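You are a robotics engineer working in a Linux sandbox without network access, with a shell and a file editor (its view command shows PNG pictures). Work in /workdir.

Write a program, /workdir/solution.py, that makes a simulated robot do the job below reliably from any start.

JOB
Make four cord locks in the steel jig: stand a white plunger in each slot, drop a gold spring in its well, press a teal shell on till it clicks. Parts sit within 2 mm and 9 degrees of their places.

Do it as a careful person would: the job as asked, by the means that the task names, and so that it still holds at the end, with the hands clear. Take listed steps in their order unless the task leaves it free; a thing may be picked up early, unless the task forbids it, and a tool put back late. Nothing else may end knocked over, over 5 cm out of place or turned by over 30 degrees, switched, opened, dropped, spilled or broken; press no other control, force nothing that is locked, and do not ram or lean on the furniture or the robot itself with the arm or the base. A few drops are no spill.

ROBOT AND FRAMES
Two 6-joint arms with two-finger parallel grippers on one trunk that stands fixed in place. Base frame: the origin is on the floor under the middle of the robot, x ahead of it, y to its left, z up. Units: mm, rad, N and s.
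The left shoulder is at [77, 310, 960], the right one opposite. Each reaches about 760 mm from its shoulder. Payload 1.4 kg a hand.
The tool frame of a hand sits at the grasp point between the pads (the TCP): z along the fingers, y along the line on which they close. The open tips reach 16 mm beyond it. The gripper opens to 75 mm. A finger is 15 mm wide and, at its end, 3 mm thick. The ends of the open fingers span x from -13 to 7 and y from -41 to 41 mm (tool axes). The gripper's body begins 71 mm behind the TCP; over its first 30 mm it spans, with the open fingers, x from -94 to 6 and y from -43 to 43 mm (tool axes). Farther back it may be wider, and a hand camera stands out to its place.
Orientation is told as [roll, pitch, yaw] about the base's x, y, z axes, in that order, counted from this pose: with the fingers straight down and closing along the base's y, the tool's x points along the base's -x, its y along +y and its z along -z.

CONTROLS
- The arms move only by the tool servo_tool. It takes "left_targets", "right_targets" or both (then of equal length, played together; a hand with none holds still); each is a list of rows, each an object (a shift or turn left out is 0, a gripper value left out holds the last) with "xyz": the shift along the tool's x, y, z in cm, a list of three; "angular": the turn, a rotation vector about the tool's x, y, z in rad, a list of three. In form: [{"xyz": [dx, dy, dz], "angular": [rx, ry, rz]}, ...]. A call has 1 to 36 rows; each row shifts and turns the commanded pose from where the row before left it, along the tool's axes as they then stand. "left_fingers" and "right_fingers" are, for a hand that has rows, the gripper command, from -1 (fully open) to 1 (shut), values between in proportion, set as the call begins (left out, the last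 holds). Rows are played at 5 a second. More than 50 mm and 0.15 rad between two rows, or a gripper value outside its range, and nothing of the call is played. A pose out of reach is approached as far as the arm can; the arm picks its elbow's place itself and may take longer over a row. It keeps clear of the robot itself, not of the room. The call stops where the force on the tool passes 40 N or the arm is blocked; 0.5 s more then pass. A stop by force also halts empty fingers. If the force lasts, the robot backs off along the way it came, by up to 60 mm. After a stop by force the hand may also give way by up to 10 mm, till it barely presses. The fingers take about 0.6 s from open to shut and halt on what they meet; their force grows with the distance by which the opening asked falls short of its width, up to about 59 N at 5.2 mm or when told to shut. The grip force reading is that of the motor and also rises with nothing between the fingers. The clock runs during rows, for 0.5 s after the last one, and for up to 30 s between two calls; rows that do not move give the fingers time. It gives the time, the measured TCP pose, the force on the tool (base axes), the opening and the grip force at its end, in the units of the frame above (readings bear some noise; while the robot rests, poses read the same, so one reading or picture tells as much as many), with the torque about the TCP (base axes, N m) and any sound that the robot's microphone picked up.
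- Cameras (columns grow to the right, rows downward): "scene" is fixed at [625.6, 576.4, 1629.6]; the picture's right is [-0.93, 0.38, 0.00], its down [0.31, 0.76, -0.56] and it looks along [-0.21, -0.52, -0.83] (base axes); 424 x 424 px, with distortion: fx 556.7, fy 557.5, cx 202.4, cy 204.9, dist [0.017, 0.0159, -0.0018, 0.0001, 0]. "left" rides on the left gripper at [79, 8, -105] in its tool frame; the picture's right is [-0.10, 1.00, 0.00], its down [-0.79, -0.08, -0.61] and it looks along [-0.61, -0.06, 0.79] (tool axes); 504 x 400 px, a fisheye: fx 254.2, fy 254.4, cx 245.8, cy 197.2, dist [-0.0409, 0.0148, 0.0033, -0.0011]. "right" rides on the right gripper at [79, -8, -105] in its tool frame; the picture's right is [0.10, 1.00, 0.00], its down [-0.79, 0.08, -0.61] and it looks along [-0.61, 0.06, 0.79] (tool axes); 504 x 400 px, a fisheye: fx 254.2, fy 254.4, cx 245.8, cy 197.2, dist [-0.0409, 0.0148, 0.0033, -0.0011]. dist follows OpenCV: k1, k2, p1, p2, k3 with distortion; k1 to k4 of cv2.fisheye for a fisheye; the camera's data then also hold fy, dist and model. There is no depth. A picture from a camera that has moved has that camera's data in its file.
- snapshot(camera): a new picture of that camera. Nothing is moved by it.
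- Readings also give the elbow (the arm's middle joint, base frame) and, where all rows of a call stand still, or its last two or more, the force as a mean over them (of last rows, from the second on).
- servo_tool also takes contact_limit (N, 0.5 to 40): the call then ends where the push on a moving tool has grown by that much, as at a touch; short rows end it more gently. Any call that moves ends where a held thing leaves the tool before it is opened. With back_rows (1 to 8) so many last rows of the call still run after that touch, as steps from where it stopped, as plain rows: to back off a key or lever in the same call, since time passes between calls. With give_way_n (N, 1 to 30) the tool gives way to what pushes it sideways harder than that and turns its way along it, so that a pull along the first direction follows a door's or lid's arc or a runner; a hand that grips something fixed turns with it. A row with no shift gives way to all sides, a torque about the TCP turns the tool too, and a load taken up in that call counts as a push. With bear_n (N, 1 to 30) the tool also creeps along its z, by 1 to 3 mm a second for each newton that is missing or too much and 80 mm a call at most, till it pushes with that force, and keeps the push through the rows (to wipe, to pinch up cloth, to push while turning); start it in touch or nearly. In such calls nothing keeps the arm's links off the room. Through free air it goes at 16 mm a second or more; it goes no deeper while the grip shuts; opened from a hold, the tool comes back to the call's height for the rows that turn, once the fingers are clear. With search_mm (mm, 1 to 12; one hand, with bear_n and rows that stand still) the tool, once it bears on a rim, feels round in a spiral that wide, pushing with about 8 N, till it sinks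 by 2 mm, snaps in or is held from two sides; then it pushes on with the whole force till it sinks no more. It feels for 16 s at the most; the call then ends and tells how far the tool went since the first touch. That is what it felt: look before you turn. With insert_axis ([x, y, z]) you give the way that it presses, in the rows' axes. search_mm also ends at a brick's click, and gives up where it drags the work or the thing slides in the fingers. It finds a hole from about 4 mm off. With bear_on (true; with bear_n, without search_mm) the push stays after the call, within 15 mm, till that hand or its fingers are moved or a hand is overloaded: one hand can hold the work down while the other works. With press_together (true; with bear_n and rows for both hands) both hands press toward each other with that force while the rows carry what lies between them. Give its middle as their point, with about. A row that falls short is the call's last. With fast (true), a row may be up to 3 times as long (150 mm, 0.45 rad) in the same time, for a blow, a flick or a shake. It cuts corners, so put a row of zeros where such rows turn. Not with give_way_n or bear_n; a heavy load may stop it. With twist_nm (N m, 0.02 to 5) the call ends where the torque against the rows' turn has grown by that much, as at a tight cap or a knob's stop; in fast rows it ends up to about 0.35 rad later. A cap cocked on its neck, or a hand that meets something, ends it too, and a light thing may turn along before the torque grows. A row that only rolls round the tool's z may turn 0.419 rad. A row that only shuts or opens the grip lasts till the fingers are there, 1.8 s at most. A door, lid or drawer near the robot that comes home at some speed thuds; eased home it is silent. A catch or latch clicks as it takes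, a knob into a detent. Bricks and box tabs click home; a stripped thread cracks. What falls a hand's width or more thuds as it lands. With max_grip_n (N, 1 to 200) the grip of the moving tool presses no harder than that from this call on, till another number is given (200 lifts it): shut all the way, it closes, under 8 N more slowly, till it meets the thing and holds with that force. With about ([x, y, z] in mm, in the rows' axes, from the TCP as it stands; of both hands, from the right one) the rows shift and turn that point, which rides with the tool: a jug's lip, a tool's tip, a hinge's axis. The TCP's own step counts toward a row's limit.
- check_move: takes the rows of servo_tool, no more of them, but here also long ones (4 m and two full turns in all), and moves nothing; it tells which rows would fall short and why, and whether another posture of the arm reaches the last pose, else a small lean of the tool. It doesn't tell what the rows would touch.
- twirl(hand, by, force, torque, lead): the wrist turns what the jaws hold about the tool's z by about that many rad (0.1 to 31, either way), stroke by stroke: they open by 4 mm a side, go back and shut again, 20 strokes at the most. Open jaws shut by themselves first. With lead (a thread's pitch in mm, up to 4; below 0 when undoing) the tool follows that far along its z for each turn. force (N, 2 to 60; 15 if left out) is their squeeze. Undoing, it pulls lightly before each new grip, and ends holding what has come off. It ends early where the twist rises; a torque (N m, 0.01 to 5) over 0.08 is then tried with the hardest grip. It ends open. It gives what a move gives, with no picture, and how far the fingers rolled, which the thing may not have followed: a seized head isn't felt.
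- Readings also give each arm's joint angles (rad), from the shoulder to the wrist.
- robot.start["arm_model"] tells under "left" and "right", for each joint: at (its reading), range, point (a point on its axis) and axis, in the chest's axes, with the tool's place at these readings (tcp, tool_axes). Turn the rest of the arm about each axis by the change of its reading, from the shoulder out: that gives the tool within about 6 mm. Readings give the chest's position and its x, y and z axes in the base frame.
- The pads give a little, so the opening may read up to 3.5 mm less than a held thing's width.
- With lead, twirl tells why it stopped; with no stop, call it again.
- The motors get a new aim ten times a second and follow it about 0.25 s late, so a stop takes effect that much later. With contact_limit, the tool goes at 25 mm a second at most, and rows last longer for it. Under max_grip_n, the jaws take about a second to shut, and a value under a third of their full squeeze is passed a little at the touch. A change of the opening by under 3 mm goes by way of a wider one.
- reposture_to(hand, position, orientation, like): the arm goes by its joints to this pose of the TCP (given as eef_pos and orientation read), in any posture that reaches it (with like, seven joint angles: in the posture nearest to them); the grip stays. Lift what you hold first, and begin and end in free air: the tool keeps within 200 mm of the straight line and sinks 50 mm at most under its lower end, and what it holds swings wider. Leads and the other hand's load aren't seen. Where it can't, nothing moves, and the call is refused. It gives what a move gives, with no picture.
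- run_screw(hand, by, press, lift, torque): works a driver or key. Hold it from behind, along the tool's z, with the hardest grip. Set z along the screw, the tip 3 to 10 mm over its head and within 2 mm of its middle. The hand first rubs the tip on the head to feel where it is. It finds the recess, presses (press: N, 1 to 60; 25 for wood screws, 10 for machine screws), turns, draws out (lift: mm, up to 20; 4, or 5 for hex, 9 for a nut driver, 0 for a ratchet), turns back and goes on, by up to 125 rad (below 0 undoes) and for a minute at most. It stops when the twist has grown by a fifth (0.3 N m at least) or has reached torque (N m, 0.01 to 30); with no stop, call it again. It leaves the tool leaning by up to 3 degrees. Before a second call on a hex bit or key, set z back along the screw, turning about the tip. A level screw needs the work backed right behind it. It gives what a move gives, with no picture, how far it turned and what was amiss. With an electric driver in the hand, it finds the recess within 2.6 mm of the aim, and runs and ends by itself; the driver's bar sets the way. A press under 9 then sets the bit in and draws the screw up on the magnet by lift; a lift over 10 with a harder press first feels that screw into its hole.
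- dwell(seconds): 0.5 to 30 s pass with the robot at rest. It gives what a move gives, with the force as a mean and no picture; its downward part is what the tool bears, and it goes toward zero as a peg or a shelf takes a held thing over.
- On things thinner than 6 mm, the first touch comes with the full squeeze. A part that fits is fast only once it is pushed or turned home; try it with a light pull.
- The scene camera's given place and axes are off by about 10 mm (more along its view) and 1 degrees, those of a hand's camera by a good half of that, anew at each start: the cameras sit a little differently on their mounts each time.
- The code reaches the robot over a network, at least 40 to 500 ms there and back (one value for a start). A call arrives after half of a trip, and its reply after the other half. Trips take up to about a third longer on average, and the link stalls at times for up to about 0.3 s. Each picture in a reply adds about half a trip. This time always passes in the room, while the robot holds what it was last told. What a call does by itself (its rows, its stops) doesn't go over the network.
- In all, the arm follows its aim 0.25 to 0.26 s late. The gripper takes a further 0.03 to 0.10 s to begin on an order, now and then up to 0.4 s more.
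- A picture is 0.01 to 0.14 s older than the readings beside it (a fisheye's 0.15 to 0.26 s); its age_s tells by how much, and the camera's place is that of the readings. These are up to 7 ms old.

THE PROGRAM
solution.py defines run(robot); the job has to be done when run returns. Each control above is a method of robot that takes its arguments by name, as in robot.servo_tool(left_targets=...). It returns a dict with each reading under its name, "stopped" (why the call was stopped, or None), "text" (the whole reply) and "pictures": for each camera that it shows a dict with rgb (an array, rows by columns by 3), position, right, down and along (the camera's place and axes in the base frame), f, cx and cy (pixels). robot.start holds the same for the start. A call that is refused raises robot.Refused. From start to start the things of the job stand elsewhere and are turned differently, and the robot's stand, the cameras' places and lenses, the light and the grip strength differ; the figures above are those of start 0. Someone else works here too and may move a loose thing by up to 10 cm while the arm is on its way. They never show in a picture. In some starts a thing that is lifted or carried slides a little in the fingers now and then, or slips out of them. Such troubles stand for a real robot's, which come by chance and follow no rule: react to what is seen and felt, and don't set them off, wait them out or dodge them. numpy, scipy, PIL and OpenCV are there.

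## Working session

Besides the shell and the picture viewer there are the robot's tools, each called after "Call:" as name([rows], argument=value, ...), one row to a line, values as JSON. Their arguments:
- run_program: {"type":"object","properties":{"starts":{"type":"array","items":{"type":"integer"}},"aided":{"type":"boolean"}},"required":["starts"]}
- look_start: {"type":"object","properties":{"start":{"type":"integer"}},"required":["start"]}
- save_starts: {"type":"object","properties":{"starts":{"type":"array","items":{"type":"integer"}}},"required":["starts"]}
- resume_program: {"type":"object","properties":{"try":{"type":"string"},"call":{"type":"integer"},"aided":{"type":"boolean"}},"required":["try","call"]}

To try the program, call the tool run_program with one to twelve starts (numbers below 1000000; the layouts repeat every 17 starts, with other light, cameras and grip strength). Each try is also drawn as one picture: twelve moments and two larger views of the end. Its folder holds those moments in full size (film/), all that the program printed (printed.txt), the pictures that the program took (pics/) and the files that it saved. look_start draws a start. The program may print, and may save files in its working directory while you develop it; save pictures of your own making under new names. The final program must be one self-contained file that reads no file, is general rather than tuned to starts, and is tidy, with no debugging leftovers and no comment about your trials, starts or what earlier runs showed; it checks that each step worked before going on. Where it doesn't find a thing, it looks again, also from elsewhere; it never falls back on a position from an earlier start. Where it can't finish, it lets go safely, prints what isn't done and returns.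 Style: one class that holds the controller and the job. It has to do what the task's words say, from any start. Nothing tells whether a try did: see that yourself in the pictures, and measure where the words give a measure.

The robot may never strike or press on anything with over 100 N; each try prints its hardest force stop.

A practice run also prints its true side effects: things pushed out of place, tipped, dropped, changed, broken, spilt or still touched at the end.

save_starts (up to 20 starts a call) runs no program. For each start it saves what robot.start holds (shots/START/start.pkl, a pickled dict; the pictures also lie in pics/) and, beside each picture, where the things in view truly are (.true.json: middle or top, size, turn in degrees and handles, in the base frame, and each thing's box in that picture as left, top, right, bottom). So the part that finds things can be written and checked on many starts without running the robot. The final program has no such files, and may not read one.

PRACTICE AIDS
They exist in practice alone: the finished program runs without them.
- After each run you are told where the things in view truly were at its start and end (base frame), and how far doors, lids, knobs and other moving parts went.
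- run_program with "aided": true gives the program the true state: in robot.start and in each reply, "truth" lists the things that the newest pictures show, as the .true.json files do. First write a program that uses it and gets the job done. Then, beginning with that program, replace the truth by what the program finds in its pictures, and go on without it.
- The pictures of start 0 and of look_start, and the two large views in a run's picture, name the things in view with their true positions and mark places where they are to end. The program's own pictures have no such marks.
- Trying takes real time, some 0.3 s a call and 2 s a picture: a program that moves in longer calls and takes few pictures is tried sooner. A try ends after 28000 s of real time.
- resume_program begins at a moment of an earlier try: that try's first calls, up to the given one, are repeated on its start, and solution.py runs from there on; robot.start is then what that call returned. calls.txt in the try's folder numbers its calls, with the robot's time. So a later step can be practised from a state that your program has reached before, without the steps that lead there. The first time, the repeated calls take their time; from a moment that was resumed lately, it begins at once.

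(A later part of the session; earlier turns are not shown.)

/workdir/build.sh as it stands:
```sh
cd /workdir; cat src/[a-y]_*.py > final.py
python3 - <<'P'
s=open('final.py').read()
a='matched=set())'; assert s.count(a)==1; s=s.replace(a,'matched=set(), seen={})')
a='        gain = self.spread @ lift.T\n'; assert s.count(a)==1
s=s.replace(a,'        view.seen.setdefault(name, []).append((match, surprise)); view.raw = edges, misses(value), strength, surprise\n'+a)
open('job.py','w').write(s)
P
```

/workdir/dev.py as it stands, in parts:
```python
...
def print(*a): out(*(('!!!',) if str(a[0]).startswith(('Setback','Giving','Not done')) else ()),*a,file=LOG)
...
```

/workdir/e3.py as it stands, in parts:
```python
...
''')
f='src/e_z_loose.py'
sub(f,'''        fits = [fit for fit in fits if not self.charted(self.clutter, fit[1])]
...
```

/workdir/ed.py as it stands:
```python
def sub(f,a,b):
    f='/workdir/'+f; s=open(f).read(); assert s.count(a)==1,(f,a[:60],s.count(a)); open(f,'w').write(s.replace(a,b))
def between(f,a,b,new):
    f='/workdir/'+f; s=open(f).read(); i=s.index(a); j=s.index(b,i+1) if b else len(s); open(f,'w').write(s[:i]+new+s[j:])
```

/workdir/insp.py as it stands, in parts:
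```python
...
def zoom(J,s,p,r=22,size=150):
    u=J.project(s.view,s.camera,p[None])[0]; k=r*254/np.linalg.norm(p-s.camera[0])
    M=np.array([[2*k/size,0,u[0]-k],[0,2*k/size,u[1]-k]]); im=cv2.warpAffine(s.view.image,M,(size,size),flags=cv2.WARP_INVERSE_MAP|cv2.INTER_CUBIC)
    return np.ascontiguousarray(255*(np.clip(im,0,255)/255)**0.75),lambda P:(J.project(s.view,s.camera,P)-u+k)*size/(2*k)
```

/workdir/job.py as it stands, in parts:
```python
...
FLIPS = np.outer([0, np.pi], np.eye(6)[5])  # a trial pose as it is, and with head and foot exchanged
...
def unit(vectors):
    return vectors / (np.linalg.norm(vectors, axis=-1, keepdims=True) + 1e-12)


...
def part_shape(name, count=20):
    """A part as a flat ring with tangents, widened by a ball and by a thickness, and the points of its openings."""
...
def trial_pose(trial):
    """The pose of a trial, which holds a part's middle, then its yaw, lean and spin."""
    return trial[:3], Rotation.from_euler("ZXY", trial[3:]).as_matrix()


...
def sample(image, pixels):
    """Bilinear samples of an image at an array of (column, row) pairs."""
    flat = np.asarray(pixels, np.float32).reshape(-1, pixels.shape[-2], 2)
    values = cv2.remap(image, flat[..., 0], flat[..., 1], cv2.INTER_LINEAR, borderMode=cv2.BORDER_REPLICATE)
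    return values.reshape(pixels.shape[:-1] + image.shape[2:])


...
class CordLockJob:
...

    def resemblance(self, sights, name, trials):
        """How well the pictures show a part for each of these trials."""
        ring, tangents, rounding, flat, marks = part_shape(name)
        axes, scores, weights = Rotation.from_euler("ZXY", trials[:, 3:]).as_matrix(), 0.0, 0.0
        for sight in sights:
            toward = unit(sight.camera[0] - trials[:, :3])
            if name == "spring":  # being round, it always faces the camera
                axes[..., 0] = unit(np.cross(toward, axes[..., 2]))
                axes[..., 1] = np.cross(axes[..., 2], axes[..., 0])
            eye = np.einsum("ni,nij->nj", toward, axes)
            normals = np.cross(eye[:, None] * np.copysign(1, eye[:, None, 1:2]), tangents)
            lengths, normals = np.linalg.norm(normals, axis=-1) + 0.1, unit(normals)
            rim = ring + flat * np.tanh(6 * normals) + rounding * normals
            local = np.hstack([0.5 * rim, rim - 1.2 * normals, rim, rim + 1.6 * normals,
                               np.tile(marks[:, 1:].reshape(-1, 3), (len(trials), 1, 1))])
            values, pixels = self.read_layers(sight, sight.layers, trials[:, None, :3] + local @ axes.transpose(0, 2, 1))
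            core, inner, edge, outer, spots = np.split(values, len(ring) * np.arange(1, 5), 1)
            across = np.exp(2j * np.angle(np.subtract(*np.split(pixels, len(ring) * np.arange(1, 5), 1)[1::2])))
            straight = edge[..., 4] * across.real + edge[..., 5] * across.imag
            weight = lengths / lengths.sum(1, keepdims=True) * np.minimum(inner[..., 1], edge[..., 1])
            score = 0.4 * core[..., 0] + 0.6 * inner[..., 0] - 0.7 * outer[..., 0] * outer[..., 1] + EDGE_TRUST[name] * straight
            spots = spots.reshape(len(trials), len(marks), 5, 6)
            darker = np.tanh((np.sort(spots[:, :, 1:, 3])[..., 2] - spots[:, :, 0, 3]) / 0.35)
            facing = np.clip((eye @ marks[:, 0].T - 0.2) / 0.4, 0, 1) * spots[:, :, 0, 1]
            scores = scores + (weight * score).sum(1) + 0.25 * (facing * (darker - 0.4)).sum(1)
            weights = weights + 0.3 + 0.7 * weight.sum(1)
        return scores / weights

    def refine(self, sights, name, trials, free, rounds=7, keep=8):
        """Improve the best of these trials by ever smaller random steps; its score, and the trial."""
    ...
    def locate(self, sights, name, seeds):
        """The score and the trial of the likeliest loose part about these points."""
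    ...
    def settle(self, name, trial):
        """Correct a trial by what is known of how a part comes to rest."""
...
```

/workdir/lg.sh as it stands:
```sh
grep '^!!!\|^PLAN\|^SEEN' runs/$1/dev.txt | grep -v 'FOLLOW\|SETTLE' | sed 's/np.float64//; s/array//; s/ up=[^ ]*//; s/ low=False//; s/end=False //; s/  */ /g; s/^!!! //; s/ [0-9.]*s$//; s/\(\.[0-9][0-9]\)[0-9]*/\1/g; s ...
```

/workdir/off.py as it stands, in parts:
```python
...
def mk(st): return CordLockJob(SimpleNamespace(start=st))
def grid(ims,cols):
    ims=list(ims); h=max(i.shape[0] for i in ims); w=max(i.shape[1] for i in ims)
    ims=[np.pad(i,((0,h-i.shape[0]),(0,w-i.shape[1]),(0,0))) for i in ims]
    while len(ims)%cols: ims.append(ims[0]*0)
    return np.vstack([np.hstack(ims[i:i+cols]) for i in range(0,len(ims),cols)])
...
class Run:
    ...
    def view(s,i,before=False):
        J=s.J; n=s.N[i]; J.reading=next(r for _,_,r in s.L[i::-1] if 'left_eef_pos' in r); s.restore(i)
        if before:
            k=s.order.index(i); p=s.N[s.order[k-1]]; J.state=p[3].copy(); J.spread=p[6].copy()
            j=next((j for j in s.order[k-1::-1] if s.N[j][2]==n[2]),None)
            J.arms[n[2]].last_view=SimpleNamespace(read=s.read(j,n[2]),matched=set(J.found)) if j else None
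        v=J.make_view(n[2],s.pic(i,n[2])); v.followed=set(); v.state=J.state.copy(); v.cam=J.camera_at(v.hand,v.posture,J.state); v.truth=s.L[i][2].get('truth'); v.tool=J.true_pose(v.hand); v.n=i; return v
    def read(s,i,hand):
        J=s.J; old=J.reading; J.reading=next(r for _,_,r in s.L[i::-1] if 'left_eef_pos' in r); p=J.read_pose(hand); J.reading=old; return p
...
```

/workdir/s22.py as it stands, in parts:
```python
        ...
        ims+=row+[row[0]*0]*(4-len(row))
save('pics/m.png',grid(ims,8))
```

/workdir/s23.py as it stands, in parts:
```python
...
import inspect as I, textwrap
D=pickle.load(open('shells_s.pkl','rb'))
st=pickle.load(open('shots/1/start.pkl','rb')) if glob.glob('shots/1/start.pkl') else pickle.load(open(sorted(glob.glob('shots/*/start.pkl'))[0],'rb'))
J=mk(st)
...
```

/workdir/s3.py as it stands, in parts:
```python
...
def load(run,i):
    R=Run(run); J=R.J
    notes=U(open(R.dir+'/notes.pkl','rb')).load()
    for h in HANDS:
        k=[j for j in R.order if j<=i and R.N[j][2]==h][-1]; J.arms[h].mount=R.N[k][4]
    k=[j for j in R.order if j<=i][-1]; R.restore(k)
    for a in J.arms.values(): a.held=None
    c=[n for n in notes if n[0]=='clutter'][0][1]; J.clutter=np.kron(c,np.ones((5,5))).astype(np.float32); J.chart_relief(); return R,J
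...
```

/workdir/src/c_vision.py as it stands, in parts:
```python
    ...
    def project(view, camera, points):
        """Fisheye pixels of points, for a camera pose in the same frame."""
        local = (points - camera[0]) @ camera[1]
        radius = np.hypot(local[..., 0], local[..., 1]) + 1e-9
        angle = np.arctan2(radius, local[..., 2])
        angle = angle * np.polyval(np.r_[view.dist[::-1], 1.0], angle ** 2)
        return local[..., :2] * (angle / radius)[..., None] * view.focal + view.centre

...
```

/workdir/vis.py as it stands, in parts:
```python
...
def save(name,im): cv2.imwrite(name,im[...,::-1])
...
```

```bash
cd /workdir && cat > s24.py <<'E'
from insp import *
import inspect as I, textwrap
D=pickle.load(open('shells_s.pkl','rb'))
st=pickle.load(open(sorted(glob.glob('shots/*/start.pkl'))[0],'rb'))
src=textwrap.dedent(I.getsource(CordLockJob.resemblance))
old="darker = np.tanh((np.sort(spots[:, :, 1:, 3])[..., 2] - spots[:, :, 0, 3]) / 0.35)"
V={'0':old,
 'a':"darker = np.tanh((np.minimum(np.sort(spots[:, :, 1:, 3])[..., 2], np.median(core[...,3],1)[:,None]) - spots[:, :, 0, 3]) / 0.3)",
 'b':"darker = np.tanh((np.minimum(np.sort(spots[:, :, 1:, 3])[..., 2], np.median(inner[...,3],1)[:,None]) - spots[:, :, 0, 3]) / 0.3)",
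 'c':"darker = np.tanh((np.sort(spots[:, :, 1:, 3])[..., 1] - spots[:, :, 0, 3]) / 0.3)"}
for k in sys.argv[1]:
    g=dict(vars(job)); exec(src.replace(old,V[k]),g); CordLockJob.resemblance=g['resemblance']
    J=mk(st); J.clutter=np.zeros((900,1800),np.float32); bad=0
    for c in D:
        J.state=c['state']; J.stages=c['stages']; J.stock=c['stock']
        sc,t=J.locate(c['S'],'shell',[c['centre']+[2,-2,0]])
        p,A=trial_pose(t); est=np.degrees(np.arccos(A[2,2])); o=J.refine(c['S'],'shell',t+FLIPS[1:],[1.5,1.5,1.5,0.15,0.15,0.25])[0]
        same=A[:,2]@trial_pose(c['t'])[1][:,2]
        flag='BAD' if abs(est-c['true']['tilt'])>25 else ''
        print(k,c['run'],c['ids'][0],c['true']['tilt'],f'est {est:.0f} sc {sc:.2f} margin {sc-o:.2f} same {same:.1f}',(p-c['centre']).round(1),flag,flush=True)
E
(OMP_NUM_THREADS=1 python3 s24.py a > o_a.txt &  OMP_NUM_THREADS=1 python3 s24.py b > o_b.txt; wait); grep -c . o_a.txt; for f in o_a.txt o_b.txt; do grep BAD $f; awk '{k=($4==0?"up":($4==180?"down":($4==90?"lie":"x"))); n[k]++; s[k]+=$10; if(!(k in m)||$10<m[k])m[k]=$10; if(!(k in q)||$8<q[k])q[k]=$8} END{for(k in n)print k,n[k],s[k]/n[k],m[k],q[k]}' $f; awk '$4==90 && $12<0.5' $f; done
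```

```text
94
a 022_start99 663 0 est 41 sc 1.02 margin 0.14 same -0.8 [-1.   1.1 -2.1] BAD
x 9 0.502222 0.12 0.96
down 22 0.237273 0.12 0.73
lie 32 0.36375 0.00 0.97
up 31 0.486129 0.09 0.94
a 016_start18 1095 90 est 91 sc 1.31 margin 0.02 same -1.0 [-0.1 -0.2  0.2] 
a 019_start53 520 90 est 89 sc 1.65 margin 0.28 same -1.0 [-0.1  1.   0.9] 
a 019_start53 555 90 est 88 sc 1.56 margin 0.21 same -1.0 [-0.2  1.3  1.1] 
a 019_start53 666 90 est 91 sc 1.86 margin 0.58 same -1.0 [-0.6 -0.1  0.1] 
a 019_start53 763 90 est 92 sc 1.86 margin 0.56 same -1.0 [-0.4 -0.6 -0. ] 
a 019_start53 859 90 est 90 sc 1.84 margin 0.57 same -1.0 [ 0.1 -0.6  0. ] 
a 019_start53 909 90 est 87 sc 1.68 margin 0.38 same -1.0 [0.7 0.3 0.6] 
a 021_start74 714 90 est 95 sc 1.28 margin 0.01 same -1.0 [ 0.1 -0.3 -0.8] 
a 021_start74 769 90 est 92 sc 1.27 margin 0.00 same -1.0 [ 0.3 -0.2  0.2] 
a 022_start90 987 90 est 89 sc 1.32 margin 0.02 same -1.0 [ 0.6  0.  -0.3] 
b 021_start74 1122 37 est 72 sc 1.76 margin 0.73 same 0.7 [ 0.8  0.5 -1. ] BAD
b 022_start100 553 0 est 166 sc 1.10 margin 0.05 same 1.0 [ 1.8 -2.   1. ] BAD
x 9 0.407778 0.07 0.97
down 22 0.323182 0.10 0.83
lie 32 0.4 0.01 0.97
up 31 0.467742 0.02 0.95
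b 016_start18 1141 90 est 90 sc 1.17 margin 0.02 same -1.0 [0.  0.  0.3] 
b 019_start53 520 90 est 88 sc 1.60 margin 0.34 same -1.0 [-0.2  1.2  0.9] 
b 019_start53 555 90 est 96 sc 1.52 margin 0.25 same -1.0 [ 0.1  1.4 -0.1] 
b 019_start53 666 90 est 90 sc 1.85 margin 0.67 same -1.0 [-0.5 -0.1  0.1] 
b 019_start53 763 90 est 91 sc 1.84 margin 0.74 same -1.0 [-0.5 -0.7  0.2] 
b 019_start53 859 90 est 90 sc 1.81 margin 0.65 same -1.0 [ 0.1 -0.4  0.2] 
b 019_start53 909 90 est 91 sc 1.65 margin 0.49 same -1.0 [0.5 0.5 0.7] 
b 021_start74 769 90 est 92 sc 1.15 margin 0.01 same -1.0 [ 0.3 -0.1  0.1] 
b 022_start90 987 90 est 87 sc 1.22 margin 0.04 same -1.0 [ 0.6  0.  -0.4] 
```

```bash
cd /workdir && cat > s25.py <<'E'
from insp import *
D=pickle.load(open('shells_s.pkl','rb')); J=CordLockJob
ims=[]
want=[('016_start18',1095),('016_start18',1141),('019_start53',520),('019_start53',666),('021_start74',714),('021_start74',769),('022_start90',987),('022_start90',1040),('022_start87',417),('022_start91',721)]
for c in D:
    if (c['run'],c['ids'][0]) in want:
        row=[]
        for s in c['S'][:4]:
            im,pr=zoom(J,s,c['centre'],22,170); cv2.putText(im,f"{c['run'][-2:]} {c['ids'][0]}",(2,12),0,0.4,(255,255,0)); p,A=trial_pose(c['t'])
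            for u in pr(np.array([p+A[:,2]*z for z in (15,17,19)])): cv2.circle(im,tuple(u.astype(int)),2,(255,0,0),-1)
            row.append(im)
        ims+=row+[row[0]*0]*(4-len(row))
save('pics/m.png',grid(ims,8))
E
python3 s25.py
```

```text
(no output)
```

View /workdir/pics/m.png

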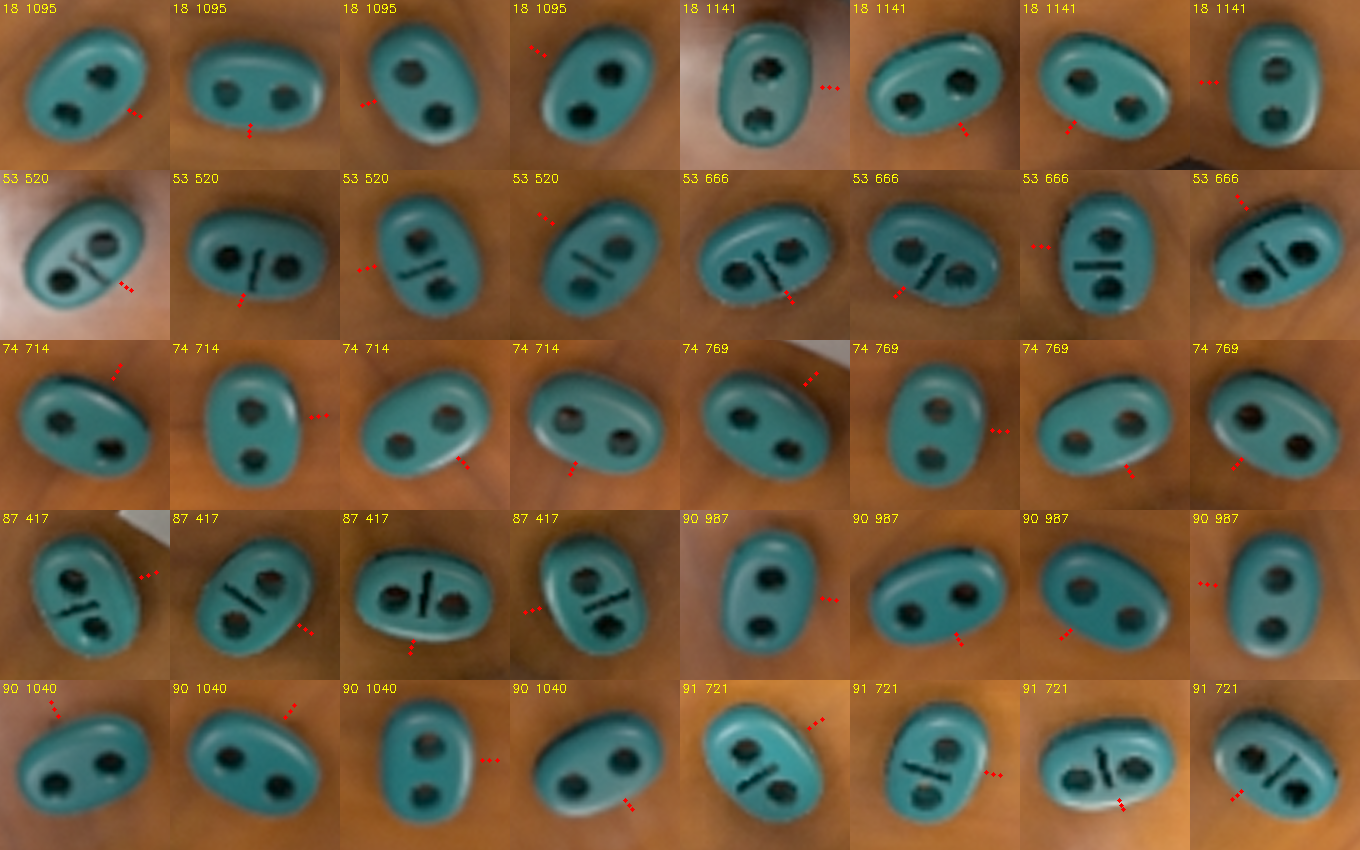

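```bash
cd /workdir && awk '$4==90{print $2,$3,$8,$10,$12}' o_a.txt | tr '\n' ';'; cat > s26.py <<'E'
from insp import *
D=pickle.load(open('shells_s.pkl','rb'))
st=pickle.load(open(sorted(glob.glob('shots/*/start.pkl'))[0],'rb')); J=mk(st)
for c in D:
    J.state=c['state']; J.stages=c['stages']; J.stock=c['stock']
    t=J.settle('shell',c['t']) if 0 else c['t']; p,A=trial_pose(t); out=[]
    for e in (1,-1):
        num=den=0
        for s in c['S']:
            f=unit(s.camera[0]-p)@A[:,2]*e
            if f<0.15: continue
            B=np.log(cv2.GaussianBlur(s.view.image,(0,0),0.5).max(-1)+20)
            ring=part_shape('shell')[0]
            body=np.median(sample(B,J.project(s.view,s.camera,p+ring@A.T*0.8)))
            P=np.mgrid[-8:9:2,-3.5:3.6:0.5,11:12][...,0].transpose(1,2,0)*[1,1,e]
            v=sample(B,J.project(s.view,s.camera,p+P@A.T))
            d=np.median(v.min(1))-body; num+=f*d; den+=f
        out.append(num/den if den else np.nan)
    print(c['run'],c['ids'][0],c['true']['tilt'],f'head {out[0]:.2f} foot {out[1]:.2f}')
E
python3 s26.py | sort -k3,3n | awk '{printf "%s %s %s %s %s | ", substr($1,10),$2,$3,$5,$7} NR%4==0{print ""}'
```

```text
016_start18 1079 1.35 0.12 1.0;016_start18 1095 1.31 0.02 -1.0;016_start18 1141 1.36 0.02 1.0;016_start18 1186 1.29 0.22 1.0;019_start53 474 1.91 0.61 1.0;019_start53 520 1.65 0.28 -1.0;019_start53 555 1.56 0.21 -1.0;019_start53 620 1.82 0.35 1.0;019_start53 666 1.86 0.58 -1.0;019_start53 714 1.62 0.43 1.0;019_start53 763 1.86 0.56 -1.0;019_start53 811 1.84 0.55 1.0;019_start53 859 1.84 0.57 -1.0;019_start53 909 1.68 0.38 -1.0;021_start74 620 1.11 0.22 0.8;021_start74 666 1.58 0.15 1.0;021_start74 714 1.28 0.01 -1.0;021_start74 769 1.27 0.00 -1.0;021_start74 816 1.42 0.25 1.0;021_start74 1500 1.96 0.75 1.0;021_start74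 1542 1.87 0.78 1.0;021_start74 2129 1.33 0.03 1.0;021_start74 2544 0.97 0.05 1.0;022_start85 1477 1.78 0.80 1.0;022_start87 417 1.79 0.49 1.0;022_start87 470 1.78 0.67 1.0;022_start90 987 1.32 0.02 -1.0;022_start90 1040 1.32 0.20 1.0;022_start91 675 2.22 0.64 1.0;022_start91 721 1.94 0.76 1.0;022_start99 608 1.83 0.77 1.0;022_start99 955 1.14 0.15 1.0;18 1238 0 0.08 nan | 18 1292 0 0.05 nan | 18 997 0 -0.08 nan | 65 486 0 0.02 nan | 
65 576 0 0.01 nan | 74 1029 0 -0.01 nan | 74 1595 0 -0.11 nan | 74 2185 0 0.03 nan | 
74 2395 0 nan -0.07 | 74 2591 0 -0.04 nan | 74 2859 0 0.02 nan | 74 3132 0 -0.07 nan | 
74 564 0 nan -0.66 | 74 870 0 -0.13 nan | 100 553 0 nan -0.10 | 85 1530 0 0.16 nan | 
86 531 0 -0.12 nan | 87 524 0 -0.15 nan | 88 557 0 nan -0.20 | 88 609 0 -0.03 nan | 
89 617 0 nan -0.08 | 90 1097 0 -0.07 nan | 90 1581 0 -0.00 nan | 91 775 0 0.01 nan | 
99 1005 0 -0.01 nan | 99 1021 0 -0.02 nan | 99 549 0 nan -0.09 | 99 557 0 nan -0.09 | 
99 565 0 nan -0.08 | 99 663 0 nan -0.09 | 99 671 0 nan -0.06 | 88 460 12 nan -0.25 | 
85 1440 13 nan -0.23 | 74 1716 30 nan 0.13 | 74 1724 30 -0.12 nan | 74 1056 33 0.16 nan | 
90 540 33 -0.03 nan | 74 1082 34 0.10 nan | 74 1122 37 0.17 nan | 88 509 63 -0.16 nan | 
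18 1079 90 -0.42 -0.60 | 18 1095 90 nan -0.46 | 18 1141 90 nan -0.52 | 18 1186 90 -0.14 -0.74 | 
53 474 90 nan -0.48 | 53 520 90 -0.56 -0.45 | 53 555 90 -0.48 -0.57 | 53 620 90 -0.50 -0.47 | 
53 666 90 -0.85 -0.38 | 53 714 90 -0.52 -0.68 | 53 763 90 -0.92 -0.41 | 53 811 90 -0.57 -0.46 | 
53 859 90 -0.85 -0.41 | 53 909 90 -0.69 -0.37 | 74 1500 90 nan -0.47 | 74 1542 90 nan -0.56 | 
74 2129 90 -0.48 -0.73 | 74 2544 90 -0.37 -0.35 | 74 620 90 nan -0.51 | 74 666 90 nan -0.53 | 
74 714 90 -0.77 -0.43 | 74 769 90 -0.55 -0.68 | 74 816 90 nan -0.57 | 85 1477 90 nan -0.65 | 
87 417 90 -0.34 -0.48 | 87 470 90 -0.13 -0.60 | 90 1040 90 -0.28 -0.78 | 90 987 90 nan -0.46 | 
91 675 90 nan -0.65 | 91 721 90 nan -0.58 | 99 608 90 -0.21 -0.76 | 99 955 90 -0.38 -0.64 | 
53 956 180 nan -0.38 | 74 2438 180 nan -0.50 | 74 2490 180 nan -0.56 | 89 1027 180 nan -0.31 | 
89 1135 180 nan -0.43 | 89 1151 180 nan -0.31 | 89 671 180 nan -0.38 | 89 722 180 nan -0.59 | 
89 774 180 nan -0.42 | 89 826 180 nan -0.72 | 89 876 180 nan -0.35 | 89 929 180 nan -0.40 | 
89 977 180 nan -0.51 | 99 1102 180 nan -0.71 | 99 1183 180 nan -0.48 | 99 1191 180 nan -0.67 | 
99 1199 180 nan -0.64 | 99 748 180 nan -0.25 | 99 757 180 nan -0.60 | 99 807 180 nan -0.35 | 
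99 855 180 nan -0.38 | 99 906 180 nan -0.63 | 
```

```bash
cd /workdir && python3 - <<'E'
s=open('s24.py').read()
s=s.replace(" 'c':",""" 'd':"darker = np.tanh((np.minimum(np.sort(spots[:, :, 1:, 3])[..., 2], 0.12+np.median(core[...,3],1)[:,None]) - spots[:, :, 0, 3]) / 0.35)",
 'e':"darker = np.tanh((np.minimum(np.sort(spots[:, :, 1:, 3])[..., 2], 0.2+np.median(core[...,3],1)[:,None]) - spots[:, :, 0, 3]) / 0.35)",
 'c':""")
open('s24.py','w').write(s)
E
(OMP_NUM_THREADS=1 python3 s24.py d0 > o_a.txt &  OMP_NUM_THREADS=1 python3 s24.py e > o_b.txt; wait); cat o_a.txt o_b.txt > o_c.txt; for v in 0 d e; do grep "^$v " o_c.txt > o_d.txt; f=o_d.txt; grep BAD $f; awk '{k=($4==0?"up":($4==180?"down":($4==90?"lie":"x"))); n[k]++; s[k]+=$10; if(!(k in m)||$10<m[k])m[k]=$10; if(!(k in q)||$8<q[k])q[k]=$8} END{for(k in n)print k,n[k],s[k]/n[k],m[k],q[k]}' $f; awk '$4==90 && $8<1.5{print $3,$10,$12}' $f | tr '\n' ';'; echo; done
```

```text
0 021_start74 2395 0 est 168 sc 1.13 margin 0.07 same 1.0 [ 2.6 -1.5 -1.1] BAD
0 022_start100 553 0 est 167 sc 1.30 margin 0.25 same 1.0 [ 1.3 -0.2 -0.3] BAD
0 022_start85 1440 13 est 156 sc 1.04 margin 0.06 same 0.1 [ 4.1  2.3 -3.2] BAD
0 022_start88 460 12 est 153 sc 1.26 margin 0.10 same 1.0 [ 1.  -0.9  0.8] BAD
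0 022_start88 557 0 est 166 sc 1.16 margin 0.11 same 1.0 [-1.4  0.1 -0.8] BAD
0 022_start89 617 0 est 170 sc 1.27 margin 0.07 same 1.0 [ 0.4 -0.4 -0.7] BAD
0 022_start99 549 0 est 163 sc 1.30 margin 0.24 same 1.0 [ 0.4  0.7 -0.1] BAD
0 022_start99 557 0 est 163 sc 1.35 margin 0.25 same 1.0 [ 0.6  2.1 -4.3] BAD
0 022_start99 565 0 est 162 sc 1.28 margin 0.22 same 1.0 [ 0.4  1.1 -0.6] BAD
0 022_start99 663 0 est 170 sc 1.47 margin 0.48 same 1.0 [ 1.   1.2 -5.1] BAD
0 022_start99 671 0 est 163 sc 1.44 margin 0.40 same 1.0 [ 2.   1.  -3.8] BAD
x 9 0.244444 0.06 0.97
down 22 0.383182 0.27 0.99
lie 32 0.268437 -0.01 0.97
up 31 0.216774 0.02 0.91
1079 0.05 1.0;1095 0.07 1.0;1141 0.10 1.0;1186 0.05 1.0;620 0.06 0.9;714 -0.01 -1.0;769 0.03 1.0;816 0.13 1.0;2129 0.05 1.0;2544 0.05 1.0;987 0.11 1.0;1040 0.01 -1.0;955 0.14 1.0;
d 021_start74 1122 37 est 69 sc 1.72 margin 0.64 same 0.7 [ 1.   0.4 -1.8] BAD
d 021_start74 1724 30 est 56 sc 1.13 margin 0.07 same 0.6 [-0.6  2.1  2.2] BAD
d 022_start85 1440 13 est 82 sc 1.02 margin 0.40 same 1.0 [ 1.4 -2.4  1.4] BAD
x 9 0.363333 0.07 0.97
down 22 0.300455 0.19 0.86
lie 32 0.307812 0.01 0.97
up 31 0.329355 0.04 0.91
1079 0.05 1.0;1095 0.07 1.0;1141 0.11 1.0;1186 0.14 1.0;620 0.17 1.0;714 0.03 1.0;769 0.04 1.0;816 0.19 1.0;2129 0.01 1.0;2544 0.05 1.0;987 0.06 1.0;1040 0.08 1.0;955 0.15 1.0;
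e 021_start74 1122 37 est 68 sc 1.74 margin 0.56 same 0.7 [ 0.8  0.5 -0.9] BAD
e 022_start100 553 0 est 145 sc 1.08 margin 0.02 same 1.0 [ 1.8 -0.3 -0.4] BAD
e 022_start85 1440 13 est 84 sc 1.08 margin 0.27 same 1.0 [ 0.8 -2.6  1.7] BAD
e 022_start99 663 0 est 73 sc 0.40 margin 0.11 same -0.2 [ 4.4 -3.  -6.8] BAD
e 022_start99 671 0 est 160 sc 1.11 margin 0.03 same 1.0 [ 1.3  1.6 -3.5] BAD
x 9 0.304444 0.07 0.97
down 22 0.336818 0.21 0.94
lie 32 0.29375 0.01 0.97
up 31 0.261613 0.02 0.40
1079 0.05 1.0;1095 0.07 1.0;1141 0.10 1.0;1186 0.12 1.0;620 0.14 0.9;714 0.01 1.0;769 0.03 1.0;816 0.18 1.0;2129 0.05 1.0;2544 0.05 1.0;987 0.11 1.0;1040 0.04 1.0;955 0.15 1.0;
```

```bash
cd /workdir && python3 - <<'E'
from ed import *
sub('src/e_z_loose.py',"""            darker = np.tanh((np.sort(spots[:, :, 1:, 3])[..., 2] - spots[:, :, 0, 3]) / 0.35)
""","""            around = np.minimum(np.sort(spots[:, :, 1:, 3])[..., 2], np.median(core[..., 3], 1)[:, None] + 0.12)  # no glints
            darker = np.tanh((around - spots[:, :, 0, 3]) / 0.35)
""")
E
sh build.sh; for s in 95 ; do sh lg.sh 022_start$s; done
```

```text
PLAN plunger 3 left tilt=0.17 op=17 cost=0.03 slot 2 0
PLAN plunger 2 left tilt=0.17 op=17 cost=0.03 slot 3 0
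PLAN plunger 0 left tilt=0.17 op=17 cost=0.03 slot 1 0
SHIFT plunger 40 6.2 98
ARRIVED 102
PLAN plunger 1 right tilt=0.26 op=17 cost=0.02 slot 0 3.14
DROP jig plunger [351.69 72.77 791.38] 161
Setback: dropped.
INSPECT plunger [352. 73. 791.] 100 [166, 170, 174, 178] score 1.18 [367.4 60.9 765.1] ang [-85. 12. -2.] tilt 13 TRUE [([365, 59, 765], -91, 9)]
ADOPTED [1, 1, 1, 1] {'plunger': [], 'spring': [0, 1, 2, 3], 'shell': [0, 1, 2, 3]}
PLAN spring 3 right tilt=0.17 op=15 cost=0.00 slot 3 2.35
PLAN spring 2 right tilt=0.17 op=15 cost=0.00 slot 2 2.35
DROP table spring [327.24 -3.81 823.67] 242
Setback: dropped.
INSPECT spring [327. -4. 824.] 100 [245, 249, 253, 257] score 0.86 [336.2 -15.5 748.8] ang [-90. 0. 1.] tilt 1 TRUE [([336, -15, 748], -130, 0)]
PLAN spring None left tilt=0.17 op=15 cost=0.51 slot None (([372.94, 141.48, 767.28]), (0.47))
Setback: the fingers closed to 0 mm on a spring.
INSPECT spring [324. -4. 749.] 100 [279, 283, 287, 291] score 0.94 [335.8 -15.9 748. ] ang [-15. 1. 178.] tilt 178 TRUE [([336, -15, 748], -130, 0)]
PLAN spring None left tilt=-0.15 op=15 cost=0.67 slot None (([279.71, 97.08, 767.05]), (-1.67))
INSPECT spring [280. 101. 743.] 100 [328, 332, 336, 340] score 1.00 [295.8 95.7 748.9] ang [-31. 0. 3.] tilt 3 TRUE [([297, 96, 748], -52, 0)]
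PLAN spring None left tilt=0.26 op=15 cost=0.04 slot 1 0.78
Setback: a spring does not go in at slot 2.
INSPECT spring [370. 141. 756.] 100 [530, 534, 538, 542] score 0.97 [386.8 127.8 747.2] ang [ 6. -1. -180.] tilt 179 TRUE [([387, 128, 748], -93, 0)]
PLAN spring None right tilt=0.35 op=15 cost=0.13 slot 1 2.35
PLAN spring 1 right tilt=0.17 op=15 cost=0.00 slot 2 2.35
PLAN spring 0 left tilt=0.17 op=15 cost=0.00 slot 0 0.78
Setback: a spring does not go in at slot 1.
INSPECT spring [372. 200. 757.] 100 [805, 809, 813, 817] score 0.99 [391.7 184.5 748. ] ang [148. -1. 178.] tilt 178 TRUE [([392, 186, 748], 101, 0)]
PLAN spring None left tilt=0.17 op=15 cost=0.07 slot 0 0.78
SHIFT jig 40 2.9 836
ARRIVED 840
Setback: a spring does not go in at slot 1.
INSPECT spring [362. 131. 757.] 100 [1007, 1011, 1015, 1019] score 0.97 [376.6 107.2 741.6] ang [-55. 90. 38.] tilt 90 TRUE [([377, 108, 742], 160, 90)]
PLAN spring None left tilt=-0.58 op=15 low=True cost=1.70 slot None (([ 254.58, -226.47, 762.47]), (-1.19))
Setback: the fingers closed to 0 mm on a spring.
INSPECT spring [359. 122. 746.] 100 [1042, 1046, 1050, 1054] score 0.99 [376.7 107. 741.4] ang [-109. -0. -98.] tilt 98 TRUE [([377, 108, 742], 160, 90)]
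PLAN spring None left tilt=-0.58 op=8 low=True cost=1.90 slot None (([291.39, -78.25, 762.66]), (-0.94))
Setback: the fingers closed to 0 mm on a spring.
INSPECT spring [360. 123. 746.] 100 [1077, 1081, 1085, 1089] score 0.82 [376.8 107.6 741.8] ang [ -38. 91. -158.] tilt 89 TRUE [([377, 108, 742], 160, 90)]
PLAN spring None left tilt=-0.58 op=15 low=True cost=1.32 slot None (([317.38, 284.33, 762.31]), (-1.39))
Setback: the fingers closed to 0 mm on a spring.
INSPECT spring [360. 122. 745.] 100 [1113, 1117, 1121, 1125] score 0.91 [376.9 107.5 741.3] ang [ 102. 90. -119.] tilt 90 TRUE [([377, 108, 742], 160, 90)]
PLAN spring None left tilt=-0.58 op=15 low=True cost=2.28 slot None (([223.07, -25.48, 759.17]), (-1.78))
Setback: the fingers closed to 0 mm on a spring.
INSPECT spring [360. 121. 745.] 100 [1150, 1154, 1158, 1162] score 0.86 [376.7 107. 741.3] ang [-144. 91. 126.] tilt 89 TRUE [([377, 108, 742], 160, 90)]
PLAN spring None left tilt=-0.58 op=15 low=True cost=1.22 slot None (([373.19, 154.22, 762.28]), (-1.79))
Setback: the fingers closed to 0 mm on a spring.
INSPECT spring [361. 123. 745.] 100 [1185, 1189, 1193, 1197] score 0.97 [376.6 107.3 741.9] ang [-107. -1. -89.] tilt 89 TRUE [([377, 108, 742], 160, 90)]
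PLAN spring None left tilt=-0.58 op=8 low=True cost=1.99 slot None (([ 393.86, -105.95, 762.13]), (-1.84))
Setback: the fingers closed to 0 mm on a spring.
INSPECT spring [359. 121. 745.] 100 [1223, 1227, 1231, 1235] score 0.86 [376.9 107.6 742. ] ang [-16. 90. 178.] tilt 90 TRUE [([377, 108, 742], 160, 90)]
PLAN spring None left tilt=-0.58 op=8 low=True cost=2.04 slot None (([355.67, 157.37, 762.14]), (0.18))
Setback: the fingers closed to 0.1 mm on a spring.
INSPECT spring [359. 118. 745.] 100 [1259, 1263, 1267, 1271] score 0.94 [376.7 107.7 742.1] ang [ 73. -0. -98.] tilt 98 TRUE [([377, 108, 742], 160, 90)]
PLAN spring None left tilt=-0.58 op=15 low=True cost=2.40 slot None (([365.19, 129.05, 758.98]), (0.06))
Setback: the fingers closed to 0 mm on a spring.
PLAN shell 2 right tilt=0.35 op=22 cost=0.53 slot 1 3.14
SHIFT shell 20 2.1 1293
ARRIVED 1298
PLAN shell 1 right tilt=0.17 op=22 cost=0.03 slot 3 3.14
PLAN shell 0 right tilt=0.17 op=22 cost=0.03 slot 2 3.14
Not done: slot 1 lacks its spring, shell.
```

```bash
cd /workdir && grep -n '^    10[1-4][0-9] \|look 10[1-4][0-9] \|FOLLOW 10[1-4]\|SETTLE' runs/022_start95/dev.txt | sed -n '1,60p' | cut -c1-190
```

```text
276:!!! SETTLE [336.2 -15.5 748. ] ang [-113.    0.    0.] tilt 0 TRUE [([336.0, -15.0, 748.0], -130.0, 0)]
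316:!!! SETTLE [335.8 -15.9 748. ] ang [-176.    0.    0.] tilt 0 TRUE [([336.0, -15.0, 748.0], -130.0, 0)]
370:!!! SETTLE [295.8  95.7 748. ] ang [-40.   0.   0.] tilt 0 TRUE [([297.0, 96.0, 748.0], -52.0, 0)]
578:!!! SETTLE [386.8 127.8 748. ] ang [96.  0.  0.] tilt 0 TRUE [([387.0, 128.0, 748.0], -93.0, 0)]
863:!!! SETTLE [391.7 184.5 748. ] ang [-47.   0.   0.] tilt 0 TRUE [([392.0, 186.0, 748.0], 101.0, 0)]
1062:    1010 l t 1604.7 [363.0, 114.1, 853.4] F [-1.7, 0.9, 0.1] op 69.9 0.1  
1063:  look 1011 l None plu:0.99/1.4 spr:0.97/0.8 jig:0.98/0.7 0.1s 
1064:    1012 l t 1606.8 [363.5, 113.1, 876.1] F [0.8, -0.2, -2.3] op 69.9 0.0  
1065:    1013 l t 1608.0 [359.8, 110.3, 880.6] F [3.1, -0.5, 0.2] op 69.9 0.1  
1066:    1014 l t 1611.9 [357.2, 102.1, 855.6] F [-1.5, 0.3, -0.2] op 69.9 0.1  
1067:  look 1015 l None jig:0.91/1.1 spr:0.98/1.3 plu:0.99/1.1 0.1s 
1068:    1016 l t 1614.0 [357.5, 101.7, 877.6] F [-0.5, 0.2, -1.3] op 69.9 0.1  
1069:    1017 l t 1615.2 [352.3, 101.1, 881.9] F [2.3, 0.5, 0.6] op 69.9 0.1  
1070:    1018 l t 1619.1 [365.7, 91.6, 856.2] F [-1.0, 1.0, -0.5] op 69.9 0.0  
1071:  look 1019 l None jig:0.91/0.6 plu:0.99/0.4 0.1s 
1073:!!! SETTLE [376.6 107.2 742. ] ang [73.  0. 90.] tilt 90 TRUE [([377.0, 108.0, 742.0], 160.0, 90)]
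1075:    1020 l t 1629.7 [366.2, 91.4, 879.5] F [-0.5, 1.0, -0.8] op 69.9 0.0  
1076:    1021 l t 1630.8 [361.6, 90.3, 883.5] F [3.0, -1.1, 0.0] op 69.9 0.1  
1077:    1022 l t 1634.3 [375.8, 114.4, 884.3] F [0.9, -0.8, 0.8] op 15.0 0.0  
1078:  look 1023 l None jig:0.97/2.1 spr:0.92/0.6 plu:0.98/1.7 0.1s 
1079:!!! FOLLOW 1023 {'spring', 'plunger', 'jig'} 0.84 [-0.24  0.34] [376.4 107.5 742.6] ang [73.  0. 90.] tilt 90 TRUE [([377.0, 108.0, 742.0], 160.0, 90)]
1080:    1024 l t 1637.8 [374.7, 117.2, 802.2] F [-1.1, 0.1, 1.9] op 15.0 0.0  
1081:  look 1025 l None jig:0.99/2.9 plu:0.99/0.2 spr:0.95/0.5 0.2s 
1082:!!! FOLLOW 1025 {'spring', 'plunger', 'jig'} 1.03 [-0.34 -0.55] [376.  107.1 741.9] ang [73.  0. 90.] tilt 90 TRUE [([377.0, 108.0, 742.0], 160.0, 90)]
1083:    1026 l t 1641.2 [379.0, 114.0, 778.1] F [0.0, 0.5, 0.8] op 15.0 0.1  
1084:    1027 l t 1642.4 [378.8, 114.0, 775.9] F [-0.7, 0.2, 0.6] op 15.0 0.1  
1085:    1028 l t 1643.8 [378.9, 114.2, 772.9] F [-1.1, -0.2, 1.1] op 15.0 0.0  
1086:  look 1029 l None plu:0.99/1.2 jig:0.99/1.8 spr:0.95/0.6 0.1s 
1087:    1030 l t 1645.8 [378.7, 113.2, 770.0] F [-0.6, 0.6, 1.3] op 15.0 0.0  
1088:    1031 l t 1647.0 [379.5, 114.0, 767.5] F [-1.7, -0.4, 1.1] op 15.0 0.1  
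1089:    1032 l t 1648.5 [379.9, 114.0, 772.0] F [0.3, 0.1, -1.6] op 15.0 0.1  
1090:    1033 l t 1650.0 [380.0, 114.1, 772.7] F [0.1, 0.7, -1.6] op 6.2 0.0  
1091:    1034 l t 1651.6 [380.0, 114.0, 772.7] F [0.4, -1.2, -0.3] op 0.0 39.7  
1092:  look 1035 l None plu:0.99/2.0 jig:0.99/1.7 spr:0.96/0.6 0.1s 
1094:    1036 l t 1654.3 [380.0, 114.0, 772.8] F [0.4, 0.0, 0.0] op 10.0 0.1  
1095:    1037 l t 1656.6 [380.1, 113.5, 794.6] F [-0.7, -0.1, -1.1] op 10.0 0.0  
1096:    1038 l t 1658.2 [377.9, 113.7, 819.1] F [1.0, -0.3, -2.0] op 10.0 0.0  
1097:    1039 l t 1659.9 [371.8, 113.5, 885.2] F [1.3, 0.4, -0.7] op 10.0 0.0  
1098:    1040 l t 1665.8 [347.8, 126.0, 861.0] F [-2.6, 1.1, 0.0] op 10.0 0.0  
1099:    1041 l t 1668.9 [372.7, 105.8, 854.1] F [-0.2, -0.6, 0.4] op 69.8 0.0  
1100:  look 1042 l None plu:0.99/0.8 jig:0.98/0.9 spr:0.95/0.6 0.1s 
1101:    1043 l t 1671.1 [370.2, 105.3, 877.5] F [1.4, -0.3, -1.4] op 69.8 0.2  
1102:    1044 l t 1672.4 [365.8, 104.4, 881.0] F [2.5, -0.6, -0.3] op 69.8 0.1  
1103:    1045 l t 1676.2 [359.7, 105.6, 855.5] F [1.0, -0.6, 1.6] op 69.8 0.0  
1104:  look 1046 l None plu:0.99/1.5 jig:0.96/1.0 spr:0.97/0.7 0.1s 
1105:    1047 l t 1678.5 [359.2, 105.4, 878.5] F [1.4, -0.6, -1.3] op 69.8 0.0  
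1106:    1048 l t 1679.7 [355.3, 104.7, 881.1] F [2.1, -0.6, -1.7] op 69.8 0.1  
1107:    1049 l t 1683.6 [356.1, 94.3, 853.4] F [1.3, -0.4, 0.0] op 69.8 0.0  
1114:!!! SETTLE [376.7 107.  742. ] ang [-109.    0.   90.] tilt 90 TRUE [([377.0, 108.0, 742.0], 160.0, 90)]
1155:!!! SETTLE [376.8 107.6 742. ] ang [74.  0. 90.] tilt 90 TRUE [([377.0, 108.0, 742.0], 160.0, 90)]
1197:!!! SETTLE [376.9 107.5 742. ] ang [-107.    0.   90.] tilt 90 TRUE [([377.0, 108.0, 742.0], 160.0, 90)]
1240:!!! SETTLE [376.7 107.  742. ] ang [-108.    0.   90.] tilt 90 TRUE [([377.0, 108.0, 742.0], 160.0, 90)]
1281:!!! SETTLE [376.6 107.3 742. ] ang [73.  0. 90.] tilt 90 TRUE [([377.0, 108.0, 742.0], 160.0, 90)]
1325:!!! SETTLE [376.9 107.6 742. ] ang [72.  0. 90.] tilt 90 TRUE [([377.0, 108.0, 742.0], 160.0, 90)]
1367:!!! SETTLE [376.7 107.7 742. ] ang [73.  0. 90.] tilt 90 TRUE [([377.0, 108.0, 742.0], 160.0, 90)]
```

```bash
cd /workdir && sed -n '/INSPECT spring \[327/,/Setback/p' runs/022_start95/dev.txt | cut -c1-190
```

```text
!!! INSPECT spring [327.  -4. 824.] 100.0 [245, 249, 253, 257] score 0.86 [336.2 -15.5 748.8] ang [-90.   0.   1.] tilt 1 TRUE [([336.0, -15.0, 748.0], -130.0, 0)] 5s
!!! SETTLE [336.2 -15.5 748. ] ang [-113.    0.    0.] tilt 0 TRUE [([336.0, -15.0, 748.0], -130.0, 0)]
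PLAN spring None left end=False tilt=0.17 up=0.17 op=15.0 low=False cost=0.51 slot None (array([372.94, 141.48, 767.28]), np.float64(0.47)) 5.0s
    258 l t 458.3 [322.3, -43.8, 872.2] F [-0.4, -0.3, -1.5] op 70.0 0.0  
    259 l t 459.6 [323.2, -43.8, 874.8] F [-0.3, 0.9, -1.2] op 70.0 0.0  
    260 l t 465.7 [316.4, -2.1, 875.2] F [-2.3, 1.5, -1.2] op 70.0 0.1  
    261 l t 469.2 [324.0, -35.1, 875.8] F [-0.9, 1.5, 0.0] op 14.7 0.0  
  look 262 l None jig:0.98/2.4 spr:0.97/1.0 plu:0.98/0.7 she:0.98/2.0 0.1s 
!!! FOLLOW 262 {'spring', 'shell', 'plunger', 'jig'} 0.90 [-0.18  0.24] [336.1 -15.2 748. ] ang [-113.    0.    0.] tilt 0 TRUE [([336.0, -15.0, 748.0], -130.0, 0)]
    263 l t 472.6 [323.6, -34.8, 803.5] F [-0.6, -0.5, 1.7] op 14.7 0.1  
  look 264 l None jig:0.99/1.9 spr:0.97/1.0 plu:0.99/1.0 she:0.98/1.0 0.1s 
!!! FOLLOW 264 {'spring', 'shell', 'plunger', 'jig'} 0.47 [-1.63 -0.61] [334.5 -15.7 748. ] ang [-113.    0.    0.] tilt 0 TRUE [([336.0, -15.0, 748.0], -130.0, 0)]
    265 l t 475.5 [323.3, -35.4, 784.8] F [-0.5, 0.5, 1.3] op 14.7 0.1  
    266 l t 476.7 [323.1, -36.0, 782.0] F [-0.4, 0.0, 0.4] op 14.7 0.0  
    267 l t 478.0 [322.3, -36.0, 779.4] F [-2.0, 2.7, 0.7] op 14.7 0.0  
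  look 268 l None jig:0.99/2.3 plu:0.99/0.9 spr:0.97/1.0 she:0.98/1.6 0.2s 
    269 l t 479.9 [321.3, -36.1, 776.6] F [-1.2, -0.2, 1.2] op 14.7 0.1  
    270 l t 481.1 [321.4, -36.0, 775.3] F [0.9, -0.4, 1.0] op 14.7 0.0  
    271 l t 482.9 [320.4, -36.5, 774.9] F [-0.8, 1.5, 0.5] op 7.4 0.0  
    272 l t 484.6 [320.7, -36.6, 774.8] F [0.0, -0.8, 0.1] op 0.0 38.2  
  look 273 l None jig:0.98/1.8 spr:0.97/0.9 plu:0.99/1.2 she:0.99/1.0 0.2s 
!!! Setback: the fingers closed to 0.0 mm on a spring.
```

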